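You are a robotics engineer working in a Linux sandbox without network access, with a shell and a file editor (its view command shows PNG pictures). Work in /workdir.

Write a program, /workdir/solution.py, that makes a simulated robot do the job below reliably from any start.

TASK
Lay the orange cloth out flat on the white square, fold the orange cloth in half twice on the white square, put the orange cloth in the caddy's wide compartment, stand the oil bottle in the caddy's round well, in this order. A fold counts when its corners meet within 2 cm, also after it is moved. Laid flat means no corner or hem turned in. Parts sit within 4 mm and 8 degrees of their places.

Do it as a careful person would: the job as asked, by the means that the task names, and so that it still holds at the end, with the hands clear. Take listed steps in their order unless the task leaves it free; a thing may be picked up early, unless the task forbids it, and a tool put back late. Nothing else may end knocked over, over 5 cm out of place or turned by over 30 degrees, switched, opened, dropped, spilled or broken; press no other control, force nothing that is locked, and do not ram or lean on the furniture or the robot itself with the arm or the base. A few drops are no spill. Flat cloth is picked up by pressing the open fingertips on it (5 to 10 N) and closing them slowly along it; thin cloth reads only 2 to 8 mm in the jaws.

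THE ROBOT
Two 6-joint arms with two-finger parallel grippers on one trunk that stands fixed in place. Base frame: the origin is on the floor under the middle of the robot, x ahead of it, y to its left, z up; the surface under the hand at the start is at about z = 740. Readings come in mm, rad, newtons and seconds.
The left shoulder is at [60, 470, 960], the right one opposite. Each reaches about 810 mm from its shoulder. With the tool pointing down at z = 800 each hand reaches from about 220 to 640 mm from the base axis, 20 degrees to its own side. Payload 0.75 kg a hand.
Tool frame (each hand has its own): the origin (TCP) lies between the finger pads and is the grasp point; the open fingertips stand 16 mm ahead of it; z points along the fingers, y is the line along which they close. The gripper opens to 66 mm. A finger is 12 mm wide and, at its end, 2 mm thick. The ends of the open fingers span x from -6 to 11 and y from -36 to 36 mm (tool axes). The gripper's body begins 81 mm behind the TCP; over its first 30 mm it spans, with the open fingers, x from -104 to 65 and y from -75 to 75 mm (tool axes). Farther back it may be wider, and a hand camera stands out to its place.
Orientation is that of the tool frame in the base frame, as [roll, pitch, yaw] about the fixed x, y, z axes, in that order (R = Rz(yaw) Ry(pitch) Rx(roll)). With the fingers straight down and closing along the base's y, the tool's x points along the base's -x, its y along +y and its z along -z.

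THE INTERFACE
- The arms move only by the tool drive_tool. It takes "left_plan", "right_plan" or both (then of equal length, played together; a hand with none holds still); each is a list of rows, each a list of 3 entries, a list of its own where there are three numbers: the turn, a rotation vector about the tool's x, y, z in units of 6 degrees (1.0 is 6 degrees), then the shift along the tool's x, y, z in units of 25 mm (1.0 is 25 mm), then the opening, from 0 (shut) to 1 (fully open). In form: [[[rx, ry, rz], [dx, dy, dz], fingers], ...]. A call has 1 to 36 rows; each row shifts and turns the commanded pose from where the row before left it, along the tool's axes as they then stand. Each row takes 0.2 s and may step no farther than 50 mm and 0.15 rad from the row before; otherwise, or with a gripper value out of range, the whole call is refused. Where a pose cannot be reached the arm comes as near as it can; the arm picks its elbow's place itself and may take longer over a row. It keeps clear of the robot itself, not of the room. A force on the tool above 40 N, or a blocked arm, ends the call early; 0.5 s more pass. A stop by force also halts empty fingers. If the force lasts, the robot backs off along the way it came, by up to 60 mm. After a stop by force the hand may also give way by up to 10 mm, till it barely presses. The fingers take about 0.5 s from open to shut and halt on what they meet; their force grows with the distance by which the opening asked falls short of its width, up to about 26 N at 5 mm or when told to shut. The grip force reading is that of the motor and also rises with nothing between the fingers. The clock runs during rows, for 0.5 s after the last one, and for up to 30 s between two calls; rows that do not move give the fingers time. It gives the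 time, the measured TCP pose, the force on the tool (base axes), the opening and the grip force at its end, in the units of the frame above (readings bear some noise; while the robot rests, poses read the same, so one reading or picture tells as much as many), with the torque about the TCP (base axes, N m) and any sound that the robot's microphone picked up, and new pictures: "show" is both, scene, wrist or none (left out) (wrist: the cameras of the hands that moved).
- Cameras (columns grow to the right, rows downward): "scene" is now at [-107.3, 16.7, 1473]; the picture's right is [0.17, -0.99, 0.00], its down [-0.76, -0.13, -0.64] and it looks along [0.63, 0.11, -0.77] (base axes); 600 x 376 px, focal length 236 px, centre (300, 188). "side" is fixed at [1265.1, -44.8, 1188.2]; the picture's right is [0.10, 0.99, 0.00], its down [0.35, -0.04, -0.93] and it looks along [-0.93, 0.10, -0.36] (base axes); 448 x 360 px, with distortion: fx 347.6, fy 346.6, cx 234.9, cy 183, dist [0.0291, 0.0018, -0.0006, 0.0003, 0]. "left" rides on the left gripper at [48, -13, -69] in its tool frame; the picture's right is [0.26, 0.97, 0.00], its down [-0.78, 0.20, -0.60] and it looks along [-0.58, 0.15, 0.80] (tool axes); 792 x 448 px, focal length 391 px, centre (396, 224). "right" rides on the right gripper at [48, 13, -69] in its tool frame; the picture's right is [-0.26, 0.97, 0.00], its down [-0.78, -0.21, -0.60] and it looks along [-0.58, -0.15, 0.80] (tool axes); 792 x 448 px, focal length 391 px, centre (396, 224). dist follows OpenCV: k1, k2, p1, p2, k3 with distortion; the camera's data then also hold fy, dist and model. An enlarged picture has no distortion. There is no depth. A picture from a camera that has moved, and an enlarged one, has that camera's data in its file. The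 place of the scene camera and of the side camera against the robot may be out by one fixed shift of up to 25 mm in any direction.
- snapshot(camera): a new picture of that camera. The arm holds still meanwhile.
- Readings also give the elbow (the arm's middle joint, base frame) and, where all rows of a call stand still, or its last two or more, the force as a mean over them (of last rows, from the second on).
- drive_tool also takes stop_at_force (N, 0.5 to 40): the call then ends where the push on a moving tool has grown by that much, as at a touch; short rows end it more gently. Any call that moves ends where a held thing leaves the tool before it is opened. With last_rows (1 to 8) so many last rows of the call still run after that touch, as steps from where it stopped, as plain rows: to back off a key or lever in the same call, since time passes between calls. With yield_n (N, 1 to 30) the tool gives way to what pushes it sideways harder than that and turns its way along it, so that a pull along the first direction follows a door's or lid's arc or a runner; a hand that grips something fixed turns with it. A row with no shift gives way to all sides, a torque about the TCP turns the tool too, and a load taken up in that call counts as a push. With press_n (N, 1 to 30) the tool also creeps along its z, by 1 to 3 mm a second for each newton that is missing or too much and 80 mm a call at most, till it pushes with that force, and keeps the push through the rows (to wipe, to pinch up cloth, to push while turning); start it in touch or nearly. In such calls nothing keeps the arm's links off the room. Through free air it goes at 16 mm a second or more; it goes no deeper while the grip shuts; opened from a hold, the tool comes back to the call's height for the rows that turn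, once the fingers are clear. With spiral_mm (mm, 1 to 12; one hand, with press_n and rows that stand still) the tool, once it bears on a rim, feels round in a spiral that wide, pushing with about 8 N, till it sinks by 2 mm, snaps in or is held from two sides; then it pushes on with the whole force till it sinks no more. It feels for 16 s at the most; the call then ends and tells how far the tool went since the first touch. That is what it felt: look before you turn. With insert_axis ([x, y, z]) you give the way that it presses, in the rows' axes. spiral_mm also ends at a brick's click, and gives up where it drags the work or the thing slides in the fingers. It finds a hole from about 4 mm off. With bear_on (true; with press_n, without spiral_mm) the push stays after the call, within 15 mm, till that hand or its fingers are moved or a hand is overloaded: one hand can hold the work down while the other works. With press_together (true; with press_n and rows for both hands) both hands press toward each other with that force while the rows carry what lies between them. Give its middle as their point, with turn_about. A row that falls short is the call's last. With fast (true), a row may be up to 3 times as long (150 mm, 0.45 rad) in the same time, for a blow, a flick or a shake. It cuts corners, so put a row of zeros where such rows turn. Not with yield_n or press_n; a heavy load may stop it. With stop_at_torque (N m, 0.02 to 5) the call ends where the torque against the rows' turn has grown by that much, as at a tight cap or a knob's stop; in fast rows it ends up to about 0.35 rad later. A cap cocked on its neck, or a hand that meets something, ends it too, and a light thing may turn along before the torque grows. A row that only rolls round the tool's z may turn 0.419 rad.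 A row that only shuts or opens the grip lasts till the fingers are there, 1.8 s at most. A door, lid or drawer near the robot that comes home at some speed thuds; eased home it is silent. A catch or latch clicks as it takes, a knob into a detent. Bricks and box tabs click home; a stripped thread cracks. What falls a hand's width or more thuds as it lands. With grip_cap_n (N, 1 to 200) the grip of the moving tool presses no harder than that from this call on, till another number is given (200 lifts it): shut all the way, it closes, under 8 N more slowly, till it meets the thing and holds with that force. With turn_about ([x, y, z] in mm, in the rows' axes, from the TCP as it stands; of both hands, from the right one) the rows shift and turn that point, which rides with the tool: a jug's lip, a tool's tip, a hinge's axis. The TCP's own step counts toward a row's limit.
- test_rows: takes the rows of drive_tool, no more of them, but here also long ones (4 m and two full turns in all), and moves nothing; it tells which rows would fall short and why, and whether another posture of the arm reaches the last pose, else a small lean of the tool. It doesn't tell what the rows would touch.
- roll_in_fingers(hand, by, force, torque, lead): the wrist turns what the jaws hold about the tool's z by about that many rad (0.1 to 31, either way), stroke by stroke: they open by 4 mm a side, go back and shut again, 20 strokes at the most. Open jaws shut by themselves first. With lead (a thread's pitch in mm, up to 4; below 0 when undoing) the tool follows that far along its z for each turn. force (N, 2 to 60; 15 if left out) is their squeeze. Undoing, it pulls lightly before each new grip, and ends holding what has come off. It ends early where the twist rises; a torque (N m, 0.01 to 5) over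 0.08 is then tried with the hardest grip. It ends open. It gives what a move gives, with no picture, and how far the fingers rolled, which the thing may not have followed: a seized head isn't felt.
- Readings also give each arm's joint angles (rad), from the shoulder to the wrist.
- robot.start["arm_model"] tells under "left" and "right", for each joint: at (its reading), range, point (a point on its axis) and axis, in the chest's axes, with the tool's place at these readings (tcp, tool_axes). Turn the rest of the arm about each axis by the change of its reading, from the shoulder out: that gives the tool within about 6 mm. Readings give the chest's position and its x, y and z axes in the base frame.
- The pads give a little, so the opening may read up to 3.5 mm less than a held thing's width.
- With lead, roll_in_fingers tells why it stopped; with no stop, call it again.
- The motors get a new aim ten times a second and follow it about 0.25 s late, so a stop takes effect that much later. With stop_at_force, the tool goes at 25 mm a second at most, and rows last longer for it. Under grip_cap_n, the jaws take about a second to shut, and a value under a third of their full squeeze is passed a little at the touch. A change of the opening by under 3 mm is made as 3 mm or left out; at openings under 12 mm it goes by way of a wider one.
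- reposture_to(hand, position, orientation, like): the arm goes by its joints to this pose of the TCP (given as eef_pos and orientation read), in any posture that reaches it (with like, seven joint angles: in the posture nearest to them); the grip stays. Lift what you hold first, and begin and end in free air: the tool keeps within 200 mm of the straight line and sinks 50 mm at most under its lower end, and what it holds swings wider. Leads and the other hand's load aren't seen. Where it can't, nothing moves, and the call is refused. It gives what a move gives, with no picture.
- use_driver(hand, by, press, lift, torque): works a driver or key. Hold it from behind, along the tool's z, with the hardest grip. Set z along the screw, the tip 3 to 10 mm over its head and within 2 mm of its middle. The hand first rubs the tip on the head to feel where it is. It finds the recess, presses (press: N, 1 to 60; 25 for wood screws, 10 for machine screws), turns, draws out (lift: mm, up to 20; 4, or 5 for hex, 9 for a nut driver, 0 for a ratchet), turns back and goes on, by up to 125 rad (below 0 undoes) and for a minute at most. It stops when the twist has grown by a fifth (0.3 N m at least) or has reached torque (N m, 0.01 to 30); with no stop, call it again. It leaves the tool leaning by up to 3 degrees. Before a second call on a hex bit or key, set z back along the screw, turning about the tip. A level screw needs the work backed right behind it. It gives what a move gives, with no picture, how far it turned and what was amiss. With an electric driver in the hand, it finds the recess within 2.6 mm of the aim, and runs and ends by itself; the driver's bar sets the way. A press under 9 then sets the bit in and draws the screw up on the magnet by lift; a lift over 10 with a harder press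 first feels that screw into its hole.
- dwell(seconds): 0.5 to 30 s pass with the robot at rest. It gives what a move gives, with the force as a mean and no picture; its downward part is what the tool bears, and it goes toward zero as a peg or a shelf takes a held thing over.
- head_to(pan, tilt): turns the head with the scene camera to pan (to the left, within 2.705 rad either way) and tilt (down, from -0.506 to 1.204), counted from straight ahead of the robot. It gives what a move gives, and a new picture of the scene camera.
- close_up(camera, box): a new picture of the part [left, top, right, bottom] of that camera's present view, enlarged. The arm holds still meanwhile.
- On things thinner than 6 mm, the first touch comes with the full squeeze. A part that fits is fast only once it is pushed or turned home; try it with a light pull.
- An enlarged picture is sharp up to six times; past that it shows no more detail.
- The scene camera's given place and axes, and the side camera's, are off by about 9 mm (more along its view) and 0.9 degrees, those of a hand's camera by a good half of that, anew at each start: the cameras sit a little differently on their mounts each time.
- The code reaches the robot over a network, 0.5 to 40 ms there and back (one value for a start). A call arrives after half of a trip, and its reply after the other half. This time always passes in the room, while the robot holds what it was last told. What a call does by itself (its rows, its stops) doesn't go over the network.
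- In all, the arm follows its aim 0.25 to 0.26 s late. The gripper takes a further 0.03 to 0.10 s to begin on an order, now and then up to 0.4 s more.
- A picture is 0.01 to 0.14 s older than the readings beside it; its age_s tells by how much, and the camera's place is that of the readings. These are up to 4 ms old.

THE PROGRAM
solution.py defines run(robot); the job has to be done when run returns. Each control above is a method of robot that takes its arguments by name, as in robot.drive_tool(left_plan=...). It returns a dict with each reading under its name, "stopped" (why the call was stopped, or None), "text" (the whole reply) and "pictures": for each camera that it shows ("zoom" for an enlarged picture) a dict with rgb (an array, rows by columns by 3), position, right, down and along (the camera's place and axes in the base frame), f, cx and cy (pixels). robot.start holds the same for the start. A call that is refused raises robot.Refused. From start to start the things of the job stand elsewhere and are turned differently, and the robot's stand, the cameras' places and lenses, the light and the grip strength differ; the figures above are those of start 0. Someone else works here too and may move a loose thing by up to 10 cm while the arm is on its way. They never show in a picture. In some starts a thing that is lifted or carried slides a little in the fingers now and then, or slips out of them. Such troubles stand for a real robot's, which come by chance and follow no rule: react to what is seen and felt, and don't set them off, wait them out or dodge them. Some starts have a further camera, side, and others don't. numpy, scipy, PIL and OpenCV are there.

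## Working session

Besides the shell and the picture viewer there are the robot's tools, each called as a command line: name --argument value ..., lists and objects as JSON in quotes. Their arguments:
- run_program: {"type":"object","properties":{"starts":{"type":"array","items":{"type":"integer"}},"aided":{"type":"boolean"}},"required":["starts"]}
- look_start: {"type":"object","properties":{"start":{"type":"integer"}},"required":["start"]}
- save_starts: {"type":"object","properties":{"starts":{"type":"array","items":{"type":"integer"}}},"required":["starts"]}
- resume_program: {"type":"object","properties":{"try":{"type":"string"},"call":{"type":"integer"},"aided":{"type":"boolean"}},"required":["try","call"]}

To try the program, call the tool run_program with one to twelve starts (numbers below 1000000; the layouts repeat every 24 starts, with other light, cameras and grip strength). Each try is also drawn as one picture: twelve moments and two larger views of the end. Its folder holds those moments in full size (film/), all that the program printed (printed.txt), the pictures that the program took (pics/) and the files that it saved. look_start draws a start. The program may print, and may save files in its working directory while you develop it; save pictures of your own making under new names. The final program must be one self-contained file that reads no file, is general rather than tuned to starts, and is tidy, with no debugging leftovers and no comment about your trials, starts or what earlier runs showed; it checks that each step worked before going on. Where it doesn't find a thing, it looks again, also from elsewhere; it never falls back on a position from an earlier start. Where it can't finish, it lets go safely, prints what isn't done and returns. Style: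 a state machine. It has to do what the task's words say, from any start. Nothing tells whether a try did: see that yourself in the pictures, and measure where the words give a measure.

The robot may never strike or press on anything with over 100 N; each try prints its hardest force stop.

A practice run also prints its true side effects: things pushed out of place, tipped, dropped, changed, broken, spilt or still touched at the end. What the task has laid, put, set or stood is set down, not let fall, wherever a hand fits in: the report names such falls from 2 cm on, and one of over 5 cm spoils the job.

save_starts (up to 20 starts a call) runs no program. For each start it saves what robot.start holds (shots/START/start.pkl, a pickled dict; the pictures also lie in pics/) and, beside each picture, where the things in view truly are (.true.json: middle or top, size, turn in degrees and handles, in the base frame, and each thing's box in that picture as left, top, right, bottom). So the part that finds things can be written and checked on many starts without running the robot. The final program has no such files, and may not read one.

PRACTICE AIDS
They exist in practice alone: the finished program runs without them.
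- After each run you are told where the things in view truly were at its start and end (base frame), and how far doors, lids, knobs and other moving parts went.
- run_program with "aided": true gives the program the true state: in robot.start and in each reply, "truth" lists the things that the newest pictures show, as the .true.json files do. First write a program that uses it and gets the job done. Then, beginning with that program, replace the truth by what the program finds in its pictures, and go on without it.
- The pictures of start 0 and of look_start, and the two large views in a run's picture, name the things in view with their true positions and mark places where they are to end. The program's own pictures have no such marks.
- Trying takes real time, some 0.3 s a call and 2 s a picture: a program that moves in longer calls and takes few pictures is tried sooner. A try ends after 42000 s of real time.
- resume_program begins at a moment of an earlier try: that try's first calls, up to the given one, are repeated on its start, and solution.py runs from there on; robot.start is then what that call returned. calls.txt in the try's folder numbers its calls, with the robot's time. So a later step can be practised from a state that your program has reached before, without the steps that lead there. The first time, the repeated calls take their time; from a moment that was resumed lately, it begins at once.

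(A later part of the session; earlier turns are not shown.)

```bash
cd /workdir && cat src/job_look.py src/job_flat.py
```

```text
# ---------------------------------------------------------------- the job

NEAR, FAR = (3, 0), (2, 1)  # the corners for the left and the right hand
TIME_LIMIT = 1500.0  # seconds
TURNED_IN = 9.5  # a corner that looks cut off by more is folded
CURLED = {3: 4.3, 0: 6.0}  # a near corner that looks cut off by more points up
SCOOPS = ((12, 3.5), (14, 3.5), (10, 3.5), (8, 3.5), (12, 2.8), (10, 2.6), (4, 2.0), (0, 2.0), (0, 2.0))  # rise, least hold


class Job:
    """A state machine: each state is a method that acts, checks the outcome and gives the next state, or None."""

    STEPS = ("lay the cloth flat on the square", "fold it in half twice", "put it in the caddy", "stand the bottle in the well")
    HEAD_POSES = ((0.0, 0.85), (-0.25, 0.95), (0.25, 0.75))

    def __init__(self, robot):
        self.robot = robot
        self.arms = Arms(robot)
        self.eyes = Eyes(robot, self.arms)
        self.handler = Handler(self.arms)
        self.done = [False] * len(self.STEPS)
        self.spent = collections.Counter()
        self.random = np.random.default_rng(0)
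        self.square, self.view, self.cloth = None, None, None
        self.well, self.caddy_yaw, self.grip = None, 0.0, None
        self.just_held, self.flaps, self.cuts = [], [], None
        self.spine_end, self.inset = None, 0.0

    def run(self):
        state = self.find_square
        while state and (self.arms.last["time_s"] < TIME_LIMIT or self.done[1]):
            try:
                state = state()
            except self.robot.Refused:
                state = self.start_over if self.spend("refusal", 3) else None
        try:
            self.free_hands()
            self.step_aside()
            self.park(["right"])
        except self.robot.Refused:
            print("Not done: take the hands clear")
        for step, done in zip(self.STEPS, self.done):
            if not done:
                print("Not done:", step)

    def spend(self, what, most):
        """Counts an attempt; False once there have been too many."""
        self.spent[what] += 1
        return self.spent[what] <= most

    def free_hands(self):
        if self.grip:
            self.leave_bottle()
        if self.handler.held:
            self.handler.let_go(list(self.handler.held))

    def start_over(self):
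        for hand in HANDS:
            self.arms.take_over(hand)
        self.free_hands()
        return self.find_square if self.square is None else self.take_bottle if self.done[2] else self.survey

    # ------------------------------------------------------------ moving about and looking

    def park(self, hands=HANDS, wide=True):
        """Lifts the hands and takes them to the sides, out of the scene camera's way."""
        paths = {}
        for hand in hands:
            tip, axes = self.arms.aim(hand)
            place = np.array([340.0, 470.0 * SIDE[hand], 1010.0])
            if not wide:
                place = np.array([np.clip(tip[0], 330.0, 520.0), self.square[1] + 250.0 * SIDE[hand], 900.0])
                place[1] = SIDE[hand] * max(SIDE[hand] * place[1], 230.0)
            if norm(tip - place) > 30:
                paths[hand] = [(raised(tip, max(tip[2], 840.0)), axes), (place, attitude(-0.3 * SIDE[hand]), 36.0)]
        if paths:
            self.arms.move(paths, speed=240)
        for hand in hands:
            if hand in self.arms.unsure or norm(self.arms.miss(hand)) > 14:
                self.arms.take_over(hand)

    def step_aside(self):
        """Takes the left hand out of the view of the caddy and the bottle."""
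        tip, axes = self.arms.aim("left")
        place = np.array([290.0, 610.0, 1030.0])
        if norm(tip - place) > 30:
            self.arms.move({"left": [(raised(tip, max(tip[2], 930.0)), axes), (place, attitude(0.5))]}, speed=240)

    def find_square(self):
        """Finds the white square, and from the hands' pictures of it how the arms and cameras truly sit."""
        self.park()
        self.eyes.turn_head(*self.HEAD_POSES[self.spent["square"]])
        middle = rough_square(self.eyes.scene(raised(rectangle(np.array([520.0, 20.0]), (680, 800)), TABLE)))
        if middle is not None:
            scene = self.eyes.scene(raised(rectangle(middle, SQUARE + 130), TABLE))
            self.square = self.eyes.calibrate(middle, scene, self.shots_around(middle))
        if self.square is not None:
            return self.take_tip
        return self.find_square if self.spend("square", len(self.HEAD_POSES) - 1) else None

    def shots_around(self, middle):
        shots = {hand: [] for hand in HANDS}
        for around, distance, height in ((1.6, 370, 260), (2.4, 270, 330), (1.4, 250, 280), (1.8, 220, 180)):
            paths = {}
            for hand in HANDS:
                tip = raised(middle + distance * heading(SIDE[hand] * around), TABLE + height + 20 * self.spent["square"])
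                tip[0] = np.clip(tip[0], 290.0, 560.0)
                toward = middle - tip[:2]
                paths[hand] = [(tip, attitude(bearing(toward), np.arctan2(norm(toward), height) - 0.42), FULL_OPEN)]
            self.arms.move(paths, speed=240)
            self.arms.rest(HANDS, show="wrist")
            for hand in HANDS:
                shots[hand].append(self.eyes.raw_wrist(hand))
        return shots

    def see_cloth(self):
        zone = rectangle(self.square + [0, -170], (680, 820))
        outline = orange_outline(self.eyes.scene(raised(zone, TABLE)), self.square)
        if outline is not None:
            low, high = outline.points.min(0), outline.points.max(0)
            zone = rectangle((low + high) / 2, np.maximum(high - low + 70, (200, 460)))
            self.view = self.eyes.scene(raised(zone, TABLE))
            outline = orange_outline(self.view, self.square) or outline
        self.cloth = outline
        return outline

    def look_down(self, hand, place, back, z, tilt):
        """A hand's picture from above a place."""
        yaw = radial(hand, place)
        spot, tip = place - back * heading(yaw), self.arms.aim(hand)[0]
        height = max(z, TABLE + BOTTLE_HEIGHT + 45)
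        self.arms.move({hand: [(raised(tip, max(tip[2], height)),),
                               (raised(spot, height), attitude(yaw, tilt), FULL_OPEN), (raised(spot, z),)]})
        self.arms.rest([hand], show="wrist")
        return self.eyes.wrist(hand)

    def caddy_views(self):
        """Pictures of the caddy and the bottle: the scene camera's, and as long as more are wanted, the left hand's."""
        self.step_aside()
        yield self.see_caddy()
        for offset in ((20, 420), (100, 300), (-60, 560)):
            view = self.look_down("left", self.square + offset, 0.0, TABLE + 300, 0.55)
            self.note_caddy(view)
            yield view
        self.step_aside()

    def see_caddy(self):
        view = self.eyes.scene(raised(rectangle(self.square + [20, 420], (520, 560)), CADDY_TOP))
        self.note_caddy(view)
        return view

    def note_caddy(self, view):
        """Finds the well and the caddy's heading; a well that is hidden keeps its last place."""
        well = find_well(view, self.square + [100, 330], 140)
        if well is not None:
            self.well, self.caddy_yaw = well, caddy_yaw(view, well)

    def find_caddy(self):
        return any(self.well is not None for _ in self.caddy_views())

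    def on_table(self, pinch):
        offset = pinch.middle - self.square
        return bool(pinch.stance) and offset[0] > 14 - TABLE_FRONT and offset[1] > 14 - TABLE_RIGHT

    # ------------------------------------------------------------ states that lay the cloth flat

    def survey(self):
        """Looks at the free cloth and picks the next step from how open it lies."""
        self.done = [False] * len(self.STEPS)
        self.park(wide=False)
        cloth = self.see_cloth()
        if cloth is None:
            return self.search_cloth
        sheet = Sheet(cloth)
        slack = 1.0 + 0.1 * np.clip(self.spent["lay"] - 4, 0, 4)
        turned_in = sheet.cuts > TURNED_IN * slack
        curled = [k for k in NEAR if sheet.cuts[k] > CURLED[k] * slack ** 2]
        if self.lies_spread():
            rounds, before, self.cuts = self.spent["smooth"], self.cuts, sheet.cuts
            self.flaps = [k for k in range(4) if turned_in[k] and (rounds <= 1 or sheet.cuts[k] < before[k] - 3)
                          or rounds == 0 and (k in FAR or k in curled)]
            if self.flaps and self.spend("smooth", 4):
                return self.smooth_corners
        if not turned_in.any() and not curled and self.lies_open(1.4 * slack):
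            if self.lies_open(slack) and self.lies_on_square():
                self.done[0] = True
                return self.fold_once
            if self.spend("tug", 2):
                return self.tug
        if cloth.area > 0.58 * CLOTH ** 2 and self.spent["hem"] < (6 if cloth.area > 0.85 * CLOTH ** 2 else 3):
            return self.take_hem
        return self.take_tip

    def lies_spread(self):
        """Whether nothing but corners is turned in."""
        sheet = Sheet(self.cloth)
        return self.cloth.area > 0.93 * CLOTH ** 2 and sheet.fill > 0.94 and max(sheet.waviness) < 30

    def lies_open(self, slack):
        """Whether the outline is a full rectangle with straight sides."""
        sheet = Sheet(self.cloth)
        return (self.cloth.area > (1.02 - 0.035 * slack) * CLOTH ** 2 and sheet.fill > 1 - 0.015 * slack
                and max(sheet.waviness) < 9 * slack and abs(sheet.sides[0] - sheet.sides[2]) < 12 * slack)

    def lies_on_square(self):
        return np.abs(self.cloth.points - self.square).max() < SQUARE / 2 + 1 and abs(Sheet(self.cloth).yaw) < 0.13

    def flat_place(self):
        """Where the open cloth is best laid: on the square, as near to the hands' common reach as that allows."""
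        return self.square + np.clip([470.0, 0.0] - self.square, [-22, -18], [22, 18])

    def corner_pinches(self, sheet, pair, insets, opening):
        """For the left and the right corner of a pair, as far as insets names them and the hands reach them."""
        pinches = [Pinch(hand, sheet.corners[k] + insets[k] * sheet.inward[k], sheet.inward[k], opening, partner=sheet.corners[other])
                   for hand, k, other in zip(HANDS, pair, pair[::-1]) if k in insets]
        pinches = [pinch for pinch in pinches if self.on_table(pinch)]
        if pinches:
            self.park([hand for hand in HANDS if hand not in (pinch.hand for pinch in pinches)], wide=False)
        return pinches

    def smooth_corners(self):
        """A corner that has been pinched stays folded over until a finger has pressed it flat."""
        sheet = Sheet(self.cloth)
        insets = {k: max(-3.0, min(2 * sheet.gaps[k] - 42, sheet.gaps[k] - 4)) for k in self.flaps}
        for pair in (NEAR, FAR):
            pinches = self.corner_pinches(sheet, pair, insets, FULL_OPEN)
            if pinches:
                self.handler.smooth(pinches)
        return self.survey

    def slide_to(self, place):
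        """Two fingertips near the leading corners slide the open cloth to a place and pull it straight."""
        sheet = Sheet(self.cloth)
        ahead = 1.0 if place[0] > sheet.middle[0] else -1.0
        for behind, inside in ((32.0, 18.0), (45.0, 15.0), (60.0, 13.0), (80.0, 13.0), (110.0, 13.0)):
            strokes = {}
            for hand, index in zip(HANDS, FAR if ahead > 0 else NEAR):
                inset = np.array([ahead * behind, SIDE[hand] * inside])
                goal = place + np.array([ahead * np.mean(sheet.sides[::2]), SIDE[hand] * (sheet.sides[2 - int(ahead)] + 8)]) / 2
                strokes[hand] = (sheet.corners[index] - turned(inset, sheet.yaw), goal - inset)
            if self.handler.drag(strokes):
                return True
        return False

    def tug(self):
        return self.survey if self.slide_to(self.flat_place()) else self.take_hem

    def take_tip(self):
        """The right hand takes the likeliest corner and draws the cloth out by it."""
        self.park()
        cloth = self.see_cloth()
        if cloth is None:
            return self.search_cloth
        tips = [(corner_odds(self.view, cloth, tip) + self.random.uniform(0.0, 0.3), tip) for tip in cloth.tips]
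        tips += [(-9.0, Tip(point, unit(cloth.middle - point))) for point in cloth.points[::20]]
        choices = []
        for odds, tip in tips:
            pinch = Pinch.at_tip("right", tip, opening=30.0 + 8.0 * min(self.spent["miss"], 2))
            if self.on_table(pinch):
                again = any(norm(tip.place - spot) < 50 for spot in self.just_held)
                choices.append((odds - 0.5 * pinch.tilt - 2.0 * pinch.askew - 2.5 * again, pinch))
        self.just_held, self.spent["hem"] = [], 0
        if not choices:
            return self.fetch
        pinch = max(choices, key=lambda choice: choice[0])[1]
        start = np.array([max(335.0, self.square[0] - 225), min(self.square[1] + 240, 175.0)])
        if self.handler.pinch([pinch]) and self.handler.lay_kite(start, start + 540 * heading(-1.36)):
            self.spent["miss"] = self.spent["tail"] = self.spent["apex"] = 0
            return self.take_tail
        self.spent["miss"] += 1
        self.handler.let_go(["right"])
        return self.take_tip

    def search_cloth(self):
        """Cloth that the scene camera doesn't show on the table is looked for in the caddy, and with the hands' cameras."""
        if not self.spend("search", 4):
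            return None
        self.park()
        if self.see_cloth():
            return self.survey
        spots = covered_floor(self.see_caddy(), self.well, self.caddy_yaw) if self.find_caddy() else []
        if spots:
            return self.bring(Pinch("left", np.mean(spots, 0) - [0, 20], [0, 1], 40.0), 190.0)
        for hand, offset in (("left", (0, 100)), ("right", (-100, -250)), ("right", (100, -350))):
            self.cloth = orange_outline(self.look_down(hand, self.square + offset, 0.0, TABLE + 300, 0.55), self.square)
            self.park([hand])
            if self.cloth:
                return self.fetch
        return None

    def fetch(self):
        """Cloth with no tip in the right hand's reach is taken anywhere by its edge, with either hand."""
        cloth = self.cloth
        pinches = [Pinch(hand, point, cloth.middle - point, 40.0) for point in cloth.points[::10] for hand in HANDS]
        pinches = [pinch for pinch in pinches if self.on_table(pinch)]
        if not pinches or not self.spend("fetch", 4):
            return None
        return self.bring(min(pinches, key=lambda pinch: pinch.tilt + pinch.askew + abs(pinch.middle[1]) / 500), 40.0)

    def bring(self, pinch, height):
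        """Takes the cloth by this pinch to where both hands reach it."""
        if pinch.stance and self.handler.pinch([pinch]):
            self.arms.move({pinch.hand: [(raised(pinch.middle, TABLE + height),), (np.array([400.0, -60.0, TABLE + height]),)]})
        self.handler.let_go([pinch.hand])
        return self.take_tip

    def drop_anchor(self):
        self.just_held = [self.arms.pose("right")[0][:2]]
        self.handler.let_go(list(self.handler.held) or ["right"])
        return self.take_tip

    def take_tail(self):
        """The left hand takes the hem near the far end; stretched between the hands, the cloth hangs as a triangle."""
        cloth = self.see_cloth()
        if cloth is None:
            return self.drop_anchor
        anchor = self.arms.pose("right")[0][:2]
        reaches = np.linalg.norm(cloth.points - anchor, axis=1)
        index = int(np.argmax(reaches))
        tail, choices = cloth.points[index], []
        for way in (1, -1):
            steps = int(np.clip(cloth.edge_from(index, way)[2] - 26, 46, 80) / Outline.STEP)
            before, spot, after = cloth.points[(index + way * steps + np.array([-9, 0, 9])) % len(reaches)]
            pinch = Pinch.along_hem("left", spot, way * (after - before), turned(after - before, np.pi / 2), 9.0, 36.0)
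            spread = abs(cross2(unit(spot - tail), unit(anchor - tail)))
            if self.on_table(pinch) and spread > 0.4:
                choices.append((min(spread, 0.75) + steps / 100 - 0.2 * pinch.tilt, pinch))
        if not choices or reaches.max() < 352 - 14 * min(self.spent["short"], 3):
            self.spent["short"] += 1
            return self.drop_anchor
        if not self.handler.pinch([max(choices, key=lambda choice: choice[0])[1]]):
            self.handler.let_go(["left"])
            self.park(["left"])
            return self.take_tail if self.spend("tail", 3) else self.drop_anchor
        span = norm(self.arms.pose("left")[0][:2] - anchor) + 5
        start = np.array([max(275.0, self.square[0] - 275), min(self.square[1] + 185, 175.0) - span / 2])
        if not self.handler.lay(start, start + [335, 0], 240.0, span):
            self.handler.let_go(HANDS)
            return self.survey
        self.handler.let_go(["left"])
        return self.take_apex

    def take_apex(self):
        """The triangle's apex is a neighbour of the held corner; by these two the cloth hangs open."""
        self.park(["left"], wide=False)
        cloth = self.see_cloth()
        if cloth is None or not self.handler.holds("right"):
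            return self.drop_anchor
        anchor = self.arms.pose("right")[0][:2]
        apex = cloth.farthest(cloth.points @ heading(np.pi + 0.25))
        pinch = Pinch.at_tip("left", apex, anchor)
        if not (self.on_table(pinch) and 205 < norm(apex.place - anchor) < 335):
            return self.drop_anchor
        if not self.handler.pinch([pinch]):
            self.handler.let_go(["left"])
            return self.take_apex if self.spend("apex", 3) else self.drop_anchor
        return self.lay_toward

    def take_hem(self):
        """Both hands take the two soundest neighbouring corners of the roughly spread cloth, to turn it over by them.

        What was tucked under then lies on top. Corners that have been held stay curled up a little. That does no harm
        at the far hem, which is folded inside, so the last lay is one away from the robot, by the near corners.
        """
        sheet, choices = Sheet(self.cloth), []
        is_spread = self.lies_spread()
        tips = sheet.tips
        if is_spread:
            tips = [Tip(corner + gap * inward, inward) if cut > TURNED_IN else tip
                    for tip, corner, inward, gap, cut in zip(tips, sheet.corners, sheet.inward, sheet.gaps, sheet.cuts)]
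        flaws = 6.0 * np.maximum(sheet.skews - 0.06, 0.0) + np.clip(sheet.cuts - TURNED_IN, 0.0, 9.0) / 3
        for pair, liking in ((NEAR, 0.7 * is_spread), (FAR, 0.0), ((2, 3), -0.4), ((0, 1), -0.4)):
            left, right = (tips[k] for k in pair)
            line = left.place - right.place
            pinches = [Pinch.at_tip("left", left, right.place), Pinch.at_tip("right", right, left.place)]
            clean = left.cornerness + right.cornerness
            if (all(map(self.on_table, pinches)) and 205 < norm(line) < 335 and unit(line)[1] > -0.25
                    and (clean > 1.2 or self.cloth.area > 0.75 * CLOTH ** 2)):
                again = sum(norm(tip.place - spot) < 60 for tip in (left, right) for spot in self.just_held)
                value = liking - flaws[list(pair)].sum() - max(280 - norm(line), 0) / 20 - sum(0.2 * p.tilt + p.askew for p in pinches)
                if not is_spread:
                    value += 0.3 * clean - 0.2 * again + self.random.uniform(0, 0.4)
                choices.append((value, pair, pinches))
        if not choices:
            return self.take_tip
        self.spent["hem"] += 1
        _, pair, pinches = max(choices, key=lambda choice: choice[0])
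        if not self.handler.pinch(pinches):
            self.handler.let_go(HANDS)
            return self.survey
        return self.lay_toward if pair == FAR else self.lay_away

    def held_span(self):
        """How far apart the hands have to be to stretch the hem between them."""
        span = norm(self.arms.pose("left")[0] - self.arms.pose("right")[0])
        return span + np.clip(276 - span, 3, 16)

    def farthest(self, reach):
        """How far ahead both hands get with the held hem, when each stays within this reach of its shoulder."""
        aside = SHOULDER["left"][1] + abs(self.flat_place()[1]) - self.held_span() / 2
        return SHOULDER["left"][0] + np.sqrt(reach ** 2 - aside ** 2)

    def lay_toward(self):
        end = max(np.clip(self.square[0] - 155, 287.0, 315.0), self.square[0] - TABLE_FRONT + 35)
        return self.lay_open(min(end + 375, self.farthest(745.0)), end)

    def lay_away(self):
        nearest = max(STAND_FRONT + 30, self.square[0] - TABLE_FRONT - 20)
        end = min(max(self.flat_place()[0] + CLOTH / 2, nearest + 345), self.farthest(705.0))
        return self.lay_open(max(end - 375, nearest), end)

    def lay_open(self, start, end):
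        """Hung by two corners, the cloth falls open; it is laid down so that the free hem trails."""
        y = self.flat_place()[1]
        laid = self.handler.lay(np.array([start, y]), np.array([end, y]), 288.0, self.held_span(), by_corners=True)
        self.just_held = [self.arms.pose(hand)[0][:2] for hand in HANDS]
        if laid:
            self.handler.slip_off(HANDS)
        else:
            self.handler.let_go(HANDS)
        self.spent["lay"] += 1
        self.spent["tug"] = self.spent["smooth"] = 0
        return self.survey
```

```bash
cd /workdir && cat src/handling.py src/job_fold.py
```

```text
# ---------------------------------------------------------------- handling cloth

PRESS = 9.0  # newtons
SCOOP_LEAN = 0.75
CREEP = 1.4 * UP  # a row that doesn't move at all would wait for the fingers


class Pinch:
    """Where a hand is to pinch: the outer finger's spot, the way from it to the inner finger, and the opening.

    The inner finger stays put while the jaws shut, unless the pinch is centred. Partner is the other hand's place,
    and thickness is what the jaws read at least when they have a good hold.
    """

    def __init__(self, hand, outer, inward, opening, centred=False, partner=None, stance=None, thickness=1.45):
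        self.hand, self.opening, self.centred, self.thickness = hand, opening, centred, thickness
        self.middle = outer + unit(inward) * opening / 2
        outward = heading(radial(hand, self.middle))
        utmost = self.middle + outward * (6.0 + max(0.0, outward @ unit(inward)) * opening / 2 * (not centred))
        self.stance = stance or level_attitude(hand, raised(utmost, TABLE), bearing(inward) + np.pi / 2, partner)
        if self.middle[0] < STAND_FRONT + 7 + 0.1 * abs(self.middle[1] - SHOULDER[hand][1]):
            self.stance = None
        if self.stance:
            self.yaw, self.tilt = self.stance
            self.axes = attitude(self.yaw, self.tilt)
            self.sign = np.sign(self.axes[:2, 1] @ inward)
            self.line = self.sign * self.axes[:2, 1]
            self.askew = abs(float(cross2(self.line, unit(inward))))

    @classmethod
    def at_tip(cls, hand, tip, partner=None, opening=30.0):
        """A small bite of a tip, along its middle line; a larger one would crease it for good."""
        return cls(hand, tip.place - 2.0 * tip.inward, tip.inward, opening, partner=partner)

    @classmethod
    def along_hem(cls, hand, place, along, inside, inset, opening, centred=False):
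        """A pleat across a hem, with both fingers on the cloth even where the jaws can't be set parallel to it."""
        across = turned(unit(along), np.pi / 2)
        across *= np.sign(across @ inside)
        pinch = cls(hand, place - opening / 2 * unit(along) + inset * across, along, opening, centred)
        if pinch.stance:
            pinch.middle = pinch.middle + across * max(0.0, pinch.askew * opening / 2 - 2.0)
        return pinch

    def touch(self):
        """The tool's tip when the fingers touch down."""
        pad = np.clip(2.5 + 20 * self.tilt, -4.0, 9.0)
        return raised(self.middle - pad * self.axes[:2, 0], touch_height(self.axes))

    def face_about(self):
        """The same pinch with the hand turned by half a turn."""
        self.yaw, self.tilt, self.sign = wrapped(self.yaw + np.pi), -self.tilt, -self.sign
        self.axes = attitude(self.yaw, self.tilt)

    def rolled(self, angle):
        """The axes with the outer finger raised by this angle."""
        return spin(angle * raised(turned(self.line, np.pi / 2), 0.0)) @ self.axes

    def widen(self, more):
        self.opening += more
        if not self.centred:
            self.middle = self.middle + self.line * (more / 2 + 3.0)


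def leant(axes, toward, angle):
    """The axes with the fingers swung toward a level direction."""
    return spin(angle * np.cross(-UP, raised(unit(toward[:2]), 0.0))) @ axes


def leaning(hand, tip, yaw, toward, angle):
    """Axes that lean by up to this angle: less where the arm's reach would bring the gripper down to the table."""
    for part in np.linspace(1, 0, 11):
        axes = leant(attitude(yaw), toward, part * angle)
        if -within_reach(hand, tip, axes)[2, 2] > np.cos(0.87):
            break
    return axes


def touch_height(axes):
    return TABLE + 0.5 + 9.0 * norm(axes[:2, 2])


class Handler:
    """The hands' moves with the cloth."""

    def __init__(self, arms):
        self.arms = arms
        self.held = {}

    def holds(self, *hands):
        return all(hand in self.held and 0.7 < self.arms.width(hand) < 14 for hand in hands)

    def hover(self, spots):
        """Steers the tips till they stand right above their spots. Gives the aims that this took."""
        aims = dict(spots)
        for _ in range(3):
            self.arms.move({hand: [(aim + 7 * UP,)] for hand, aim in aims.items()}, speed=60)
            off = {hand: raised(self.arms.pose(hand)[0] - spot, 0.0) for hand, spot in spots.items()}
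            if max(map(norm, off.values())) < 0.9:
                break
            aims = {hand: aims[hand] - 0.8 * np.clip(off[hand], -6, 6) for hand in spots}
        return aims

    def press_on(self, spots):
        """From just above, sets each tip on its spot and presses. Gives the poses that keep up the push."""
        arms = self.arms
        arms.play({hand: [(spot + height * UP, arms.aim(hand)[1], arms.opening[hand], push)
                          for height, push in ((4.0, 0.0), (0.5, 0.0), (0.0, PRESS))] for hand, spot in spots.items()})
        return {hand: (raised(spot, arms.pose(hand)[0][2] - 0.5), arms.aim(hand)[1]) for hand, spot in spots.items()}

    def shut_on(self, pinches):
        spots = {p.hand: p.touch() for p in pinches}
        poses, tracks = self.press_on(self.hover(spots) if pinches[0].centred else spots), {}
        for p in pinches:
            tip, axes = poses[p.hand]
            slide = 0.0 if p.centred else p.sign / 2
            tracks[p.hand] = [(tip + slide * (p.opening - width) * axes[:, 1] + CREEP * (0.5 - row % 2), axes, width, PRESS)
                              for row, width in enumerate((*np.linspace(p.opening, 13.0, 6)[1:], 0.0, 0.0), 1)]
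            self.held[p.hand] = p
        self.arms.play(tracks)

    def pinch(self, pinches):
        """Presses the open fingertips on the cloth and shuts them. True if every hand then holds some."""
        arms = self.arms
        if not arms.move({p.hand: [(p.touch() + 80 * UP, p.axes, p.opening),
                                   (p.touch() + 40 * UP,), (p.touch() + 12 * UP,)] for p in pinches}):
            return False
        self.shut_on(pinches)
        missed = [p for p in pinches if arms.width(p.hand) < p.thickness]
        if missed:
            for p in missed:
                p.widen(10.0)
            arms.move({p.hand: [(arms.aim(p.hand)[0] + UP, None, 20.0), (arms.aim(p.hand)[0] + 2 * UP, None, p.opening),
                                (arms.aim(p.hand)[0] + 20 * UP,), (p.touch() + 16 * UP,)] for p in missed})
            self.shut_on(missed)
        return self.holds(*(p.hand for p in pinches))

    def let_go(self, hands, sweep=(0.0, 0.0), floor=TABLE):
        """Opens the jaws close above the floor and lifts them; a sweep lays over the flap that stood in them."""
        arms, paths = self.arms, {}
        high = [hand for hand in hands if self.holds(hand) and arms.aim(hand)[0][2] > floor + 25]
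        for nearer in (0.0, 0.2, 0.2) if high else ():
            places = {hand: arms.aim(hand)[0] + nearer * (SHOULDER[hand] - arms.aim(hand)[0]) for hand in high}
            if arms.move({hand: [(raised(place, floor + 18),)] for hand, place in places.items()}, speed=120):
                break
        for hand in hands:
            tip = arms.aim(hand)[0]
            away = tip + raised(sweep, 0.0)
            paths[hand] = [(tip + CREEP, None, 16.0), (tip, None, 16.0 if any(sweep) else 36.0),
                           (tip + CREEP,), (away,), (away + 45 * UP,)]
            self.held.pop(hand, None)
        arms.move(paths, speed=110)

    def drag(self, strokes):
        """Presses the fingertips on the cloth and slides it: (from, to) for each hand. False if out of reach."""
        stances = {hand: level_attitude(hand, raised(max(ends, key=lambda p: norm(p - SHOULDER[hand][:2])), TABLE),
                                        radial(hand, ends[1]), strokes[OTHER[hand]][1]) for hand, ends in strokes.items()}
        if not all(stances.values()):
            return False
        arms = self.arms
        axes = {hand: attitude(*stance) for hand, stance in stances.items()}
        spots = {hand: raised(strokes[hand][0], touch_height(axes[hand])) for hand in strokes}
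        if not arms.move({hand: [(spot + 70 * UP, axes[hand], 16.0), (spot + 12 * UP,)] for hand, spot in spots.items()}):
            return False
        poses = self.press_on(spots)
        lags = {hand: np.zeros(2) for hand in strokes}
        longest = max(norm(end - start) for start, end in strokes.values())
        for share in (min(1.0, 14.0 / longest), min(1.0, 30.0 / longest), 1.0):
            places = {hand: start + share * (end - start) for hand, (start, end) in strokes.items()}
            if not arms.move({hand: [(raised(places[hand] - lags[hand], poses[hand][0][2]),)] for hand in strokes}, 70, PRESS):
                break
            lags = {hand: np.clip(arms.miss(hand)[:2], -12, 12) for hand in strokes}
        arms.move({hand: [(arms.aim(hand)[0] + 45 * UP,)] for hand in strokes}, speed=110)
        return True

    def stroke(self, pinches, steps):
        """The inner finger pins the cloth while the outer one goes through (opening, height above the cloth) steps."""
        arms = self.arms

        def pose(p, pin, width, lift):
            return pin + raised(-p.line * width / 2, lift / 2), p.rolled(lift / width), width

        pins = {p.hand: p.touch() + raised(p.line * p.opening / 2, 0.0) for p in pinches}
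        starts = {p.hand: pose(p, pins[p.hand], *steps[0]) for p in pinches}
        if not arms.move({hand: [(tip + 70 * UP, axes, width), (tip + 35 * UP,), (tip + 12 * UP,)]
                          for hand, (tip, axes, width) in starts.items()}):
            return
        pressed = self.press_on({hand: start[0] for hand, start in starts.items()})
        arms.play({p.hand: [(*pose(p, pins[p.hand] + pressed[p.hand][0] - starts[p.hand][0], *step), PRESS)
                            for step in steps[1:]] for p in pinches})
        arms.move({p.hand: [(arms.aim(p.hand)[0] + 50 * UP,)] for p in pinches}, speed=130)

    def smooth(self, pinches):
        """A pinch backward: the outer finger skims over the corner and unfolds what lies on top of it."""
        self.stroke(pinches, list(zip(np.linspace(13.0, FULL_OPEN, 9), np.linspace(2.6, 0.8, 9))))

    def slip_off(self, hands):
        """Opens the leaning jaws and draws them back off the cloth."""
        paths = {}
        for hand in hands:
            tip, axes = self.arms.aim(hand)
            paths[hand] = [(tip + CREEP, None, 16.0), (tip, None, 26.0), (tip - 25 * axes[:, 2], None, 30.0),
                           (tip - 40 * axes[:, 2] + 25 * UP,)]
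            self.held.pop(hand, None)
        self.arms.move(paths, speed=110)

    @staticmethod
    def trail(length, travel, slack=20.0, last=6.0):
        """(distance, height) of a hand that lays hanging cloth down: level at first, so that its end trails."""
        laid = min(25 + slack, 0.3 * length)
        return [(0.0, length + slack), (travel - length + laid - 10, length - laid), (travel - 25, last + 12), (travel, last)]

    def lay_kite(self, start, end):
        """Hangs the cloth from the right hand and draws it out on the table. True if the hand still holds it."""
        arms = self.arms
        tip, upright = arms.aim("right")[0], attitude(bearing(end - start) + np.pi / 2)
        arms.move({"right": [(raised(tip[:2] + 25 * self.held["right"].line, TABLE + 90),)]})
        if self.holds("right"):
            arms.move({"right": [(raised((tip[:2] + start) / 2, TABLE + 380), upright), (raised(start, TABLE + 445), upright)]})
            self.put_down({"right": [(raised(start + gone * unit(end - start), TABLE + height), upright)
                                     for gone, height in self.trail(392.0, norm(end - start), 32.0, 14.0)]})
        return self.holds("right")

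    def put_down(self, paths, speed=200.0):
        self.arms.move(paths, speed=speed)

    def lay(self, start, end, length, span, ease=16.0, by_corners=False):
        """Both hands lift the cloth till it hangs by this length, stretch it across the way and lay it from start to end.

        Jaws that hold corners turn with them, which keeps the hem between them from rolling over, and end leaning.
        True if both hands still hold the cloth.
        """
        arms = self.arms
        tips = {hand: arms.pose(hand)[0][:2] for hand in HANDS}
        middle, line = (tips["left"] + tips["right"]) / 2, tips["left"] - tips["right"]
        turn = wrapped(np.pi / 2 - bearing(line))
        yaws = {hand: radial(hand, tips[hand]) + wrapped(bearing(arms.aim(hand)[1][:2, 1]) - np.pi / 2 - radial(hand, tips[hand]))
                for hand in HANDS}
        way = np.sign(end[0] - start[0])
        twists = {hand: by_corners * (0.7 * way * SIDE[hand] - wrapped(yaws[hand] - bearing(line), np.pi)) for hand in HANDS}

        def waypoint(hand, place, height, share, width, twisted=0.0):
            half = SIDE[hand] * width / 2 * heading(bearing(line) + share * turn)
            tip = raised(place + half, TABLE + height)
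            yaw = yaws[hand] + share * turn + twisted * twists[hand]
            yaw = np.clip(yaw, radial(hand, tip) - 2.6, radial(hand, tip) + 2.6)
            return tip, attitude(yaw, lean_from(place - half, tip, yaw))

        arms.move({hand: [(raised(tips[hand] - SIDE[hand] * ease / 2 * unit(line), TABLE + 45),)] for hand in HANDS})
        if not self.holds(*HANDS):
            return False
        lift, down = {}, {}
        for hand in HANDS:
            lift[hand] = [waypoint(hand, middle + share * (start - middle), np.interp(share, [0.0, 0.8], [90.0, length + 35]),
                                   share, norm(line) - ease, share / 2) for share in np.linspace(0, 1, 6)]
            lift[hand].append(waypoint(hand, start, length + 35, 1.0, span, 0.5))
            down[hand] = [waypoint(hand, start + gone * unit(end - start), height, 1.0, span, twisted)
                          for (gone, height), twisted in zip(self.trail(length, norm(end - start)), (0.5, 0.7, 1.0, 1.0))]
            tip, axes = down[hand][-1]
            yaw = bearing(axes[:2, 1]) - np.pi / 2
            if by_corners:
                inward = heading(-SIDE[hand] * (2.0 if way > 0 else 0.6))
                ends = [tip + raised([-way * back, 0], up) for (tip, _), back, up in zip(down[hand][-2:], (35, 14), (55, 26))]
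                down[hand][-2:] = [(tip, leaning(hand, tip, yaw, inward, lean)) for tip, lean in zip(ends, (0.6, 0.8))]
                continue
            stance = extension(hand, tip, axes) > WRIST_REACH and level_attitude(hand, raised(tip, TABLE), yaw)
            if stance:
                axes = attitude(*stance) @ spin(np.pi * UP * (abs(wrapped(stance[0] - yaw)) > np.pi / 2))
            down[hand][-2:] = [(tip + 9 * norm(axes[:2, 2]) * UP, axes) for tip, _ in down[hand][-2:]]
        arms.move(lift)
        self.put_down(down)
        return self.holds(*HANDS)

    def fan(self, target):
        """The left hand carries its end of a strip's spine over to the other end, and lets go there.

        It first peels the strip back along the diagonal, then circles the spine's middle, so the flap is never slack.
        Held high, the flap doesn't drag the lower half along. At last the fingers lean toward the flap, so that its
        two layers lie as they will once they are free.
        """
        arms = self.arms
        start = arms.pose("left")[0][:2]
        along = unit(target - start)
        across = turned(along, np.pi / 2)
        pivot = (start + target) / 2 - 17 * across
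        yaw = wrapped(bearing(arms.aim("left")[1][:2, 1]) - np.pi / 2)

        def mirrored(angle, height, share=1.0, lean=0.0):
            normal = turned(along, angle)
            place = start + 2 * share * normal * ((pivot - start) @ normal)
            tip = raised(place - (share == 1) * unit(place - pivot) * max(height - 35, 0) ** 1.5 / 14, TABLE + height)
            return tip, leaning("left", tip, yaw - share * (np.pi - 2 * angle), turned(across, 2 * angle), lean)

        peel = [mirrored(np.pi / 4, height, share) for share, height in ((0.15, 35.0), (0.5, 75.0), (1.0, 55.0))]
        circle = [mirrored(angle, np.interp(angle, [0.0, 0.05, 0.55, np.pi / 4], [15.0, 65.0, 65.0, 55.0]),
                           lean=np.interp(angle, [np.pi / 8, np.pi / 4], [0.7, 0.0]))
                  for angle in (*np.linspace(np.pi / 4, 0, 9)[1:-1], 0.05, 0.0)]
        arms.move({"left": peel + circle}, speed=110)
        self.slip_off(["left"])

    def scoop(self, place, inward, rise):
        """The left hand leans till its lower finger slides under a fold, and shuts on the fold.

        That finger lifts the fold by rise, and on to the other one; an upper finger that came down would drag the top
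        layer back. The smaller the rise, the surer is the hold.
        """
        arms, opening = self.arms, min(36.0 + 1.25 * rise, 46.0)
        axes = leant(attitude(bearing(inward) + np.pi / 2), inward, SCOOP_LEAN)
        axes = within_reach("left", raised(place, TABLE + 12), axes)
        to_middle = axes[:, 1] * np.sign(axes[2, 1]) * opening / 2

        def tip(gone, height):
            return raised(place + gone * inward, TABLE + 1.6 + height) + to_middle

        if not arms.move({"left": [(tip(-30, 110), axes, opening), (tip(-30, 70),), (tip(-22, 25),), (tip(-18, 10),)]}):
            return
        level = (self.press_on({"left": tip(-16, 0)})["left"][0] - tip(-16, 0))[2] + 1.0
        arms.move({"left": [(tip(-16, level + 0.5),), (tip(9, level),)]}, speed=45)
        gone, level = 9 + 0.4 * rise, level + rise
        arms.move({"left": [(tip(gone, level),)]}, speed=45)
        travels = (opening - 5) * np.array([0.16, 0.32, 0.48, 0.64, 0.8, 1.0, 1.0])
        arms.play({"left": [(tip(gone + 0.34 * travel, level + 0.3 * travel) + CREEP * (row % 2), axes,
                             (opening - travel) * (row < 6), 0.0) for row, travel in enumerate(travels, 1)]})
        self.held["left"] = None

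    # ------------------------------------------------------------ states that fold the cloth and put it away

    def fold_once(self):
        """Lifted by the middles of its side hems, the cloth hangs in half; it is laid down so, spine first."""
        arms, corners = self.arms, Sheet(self.cloth).corners
        pinches = []
        for hand, near, far in (("left", 3, 2), ("right", 0, 1)):
            middle = (corners[near] + corners[far]) / 2
            pinches.append(Pinch.along_hem(hand, middle, corners[far] - corners[near], self.cloth.middle - middle, 11.0, 40.0, True))
        if not all(map(self.on_table, pinches)):
            return self.take_hem
        if pinches[0].yaw < 0:
            pinches[0].face_about()  # the left hand needs half a turn to the right for the second fold
        if not self.handler.pinch(pinches):
            self.handler.let_go(HANDS)
            return self.survey
        self.inset = self.cloth.depth(arms.pose("left")[0]) + 40.0 * abs(pinches[0].tilt)  # a slanted pleat swings the flap farther
        span = norm(arms.pose("left")[0] - arms.pose("right")[0])
        room = (SQUARE - np.mean(Sheet(self.cloth).sides[1::2])) / 2 - 8
        end = np.array([max(self.square[0] - 166, 345.0 if self.square[1] > -30 else 0.0),
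                        self.square[1] + np.clip(60 - self.square[1], 8 - room, room)])
        if not self.handler.lay(end + [200, 0], end, 132.0, span + 2, ease=4.0):
            self.handler.let_go(HANDS)
            return self.survey
        self.spine_end = arms.pose("right")[0][:2]
        self.handler.let_go(["right"], sweep=(-22.0, 0.0))
        return self.fold_twice

    def fold_twice(self):
        """The left hand, which has kept its hold, folds the strip's left half onto the right one."""
        self.park(["right"])
        sheet = Sheet(self.cloth) if self.see_cloth() else None
        start = self.arms.pose("left")[0][:2]
        along = unit(self.spine_end - start)
        edge = sheet and crossing((start, along), (sheet.corners[0], unit(sheet.corners[1] - sheet.corners[0])))
        if edge is None or norm(edge - self.spine_end) > 35 or not 125 < sheet.sides[0] < 175:
            self.handler.let_go(["left"])
            return self.survey
        stretch = max(norm(edge - SHOULDER["left"][:2]) - 707, 0.0)  # so does the lean that a long reach forces on the hand
        self.handler.fan(edge + turned([7.0 - self.inset - stretch / 4, -2.0], bearing(along)))
        self.spent["spine"] = 0
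        return self.pat_corner

    def pat_corner(self):
        """A finger smooths down the four corners, where a curled one would prop up the others."""
        self.step_aside()
        if self.see_cloth() is None:
            return self.survey
        sheet = Sheet(self.cloth)
        pinch = Pinch("right", sheet.corners[1] - 3.0 * sheet.inward[1], sheet.inward[1], FULL_OPEN)
        if self.on_table(pinch):
            self.handler.smooth([pinch])
            self.park(["right"])
        return self.check_quarter

    def check_quarter(self):
        self.step_aside()
        if self.see_cloth() is None:
            return self.survey
        sides = Sheet(self.cloth).sides
        if sides.min() < 130 or sides.max() > 185:
            return self.survey
        self.done[1] = True
        return self.take_spine

    def take_spine(self):
        """The left hand takes the middle of the last fold, which faces the caddy and wraps all the layers."""
        if not self.find_caddy() or not self.spend("spine", len(SCOOPS)):
            return None
        corners = Sheet(self.cloth).corners
        rise, least = SCOOPS[self.spent["spine"] - 1]
        self.handler.scoop(corners[2:].mean(0), turned(unit(corners[2] - corners[3]), -np.pi / 2), rise)
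        if not self.handler.holds("left") or self.arms.width("left") < least:
            self.handler.slip_off(["left"])
            return self.check_quarter
        return self.stow_cloth

    def stow_cloth(self):
        """Trailing behind the hand, the folded cloth slides over the caddy's wall and sinks into the compartment.

        The hand rights itself on the way, since a leaning gripper would reach as far as the bottle.
        """
        arms = self.arms
        tip, axes = arms.aim("left")
        arms.move({"left": [(raised(tip[:2] - 30 * unit(axes[:2, 2]), TABLE + 38),)]}, speed=110)
        middle, way = self.well - WELL_TO_COMPARTMENT * heading(self.caddy_yaw), heading(self.caddy_yaw + np.pi / 2)
        path = ((-175, 75, SCOOP_LEAN), (-70, 66, 0.7), (-20, 44, 0.4), (20, 34, 0.1), (62, 34, 0.08))
        self.handler.put_down({"left": [(raised(middle + gone * way, TABLE + height), leant(attitude(self.caddy_yaw), -way, lean))
                                        for gone, height, lean in path]}, 85)
        self.handler.let_go(["left"], floor=CADDY_FLOOR + 6)
        return self.check_stowed

    def check_stowed(self):
        """A quarter that covers the middle of the compartment's floor lies within its walls."""
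        self.step_aside()
        if self.see_cloth():
            return self.check_quarter
        if len(covered_floor(self.see_caddy(), self.well, self.caddy_yaw)) < 6:
            return self.survey
        self.done[2] = True
        return self.take_bottle
```

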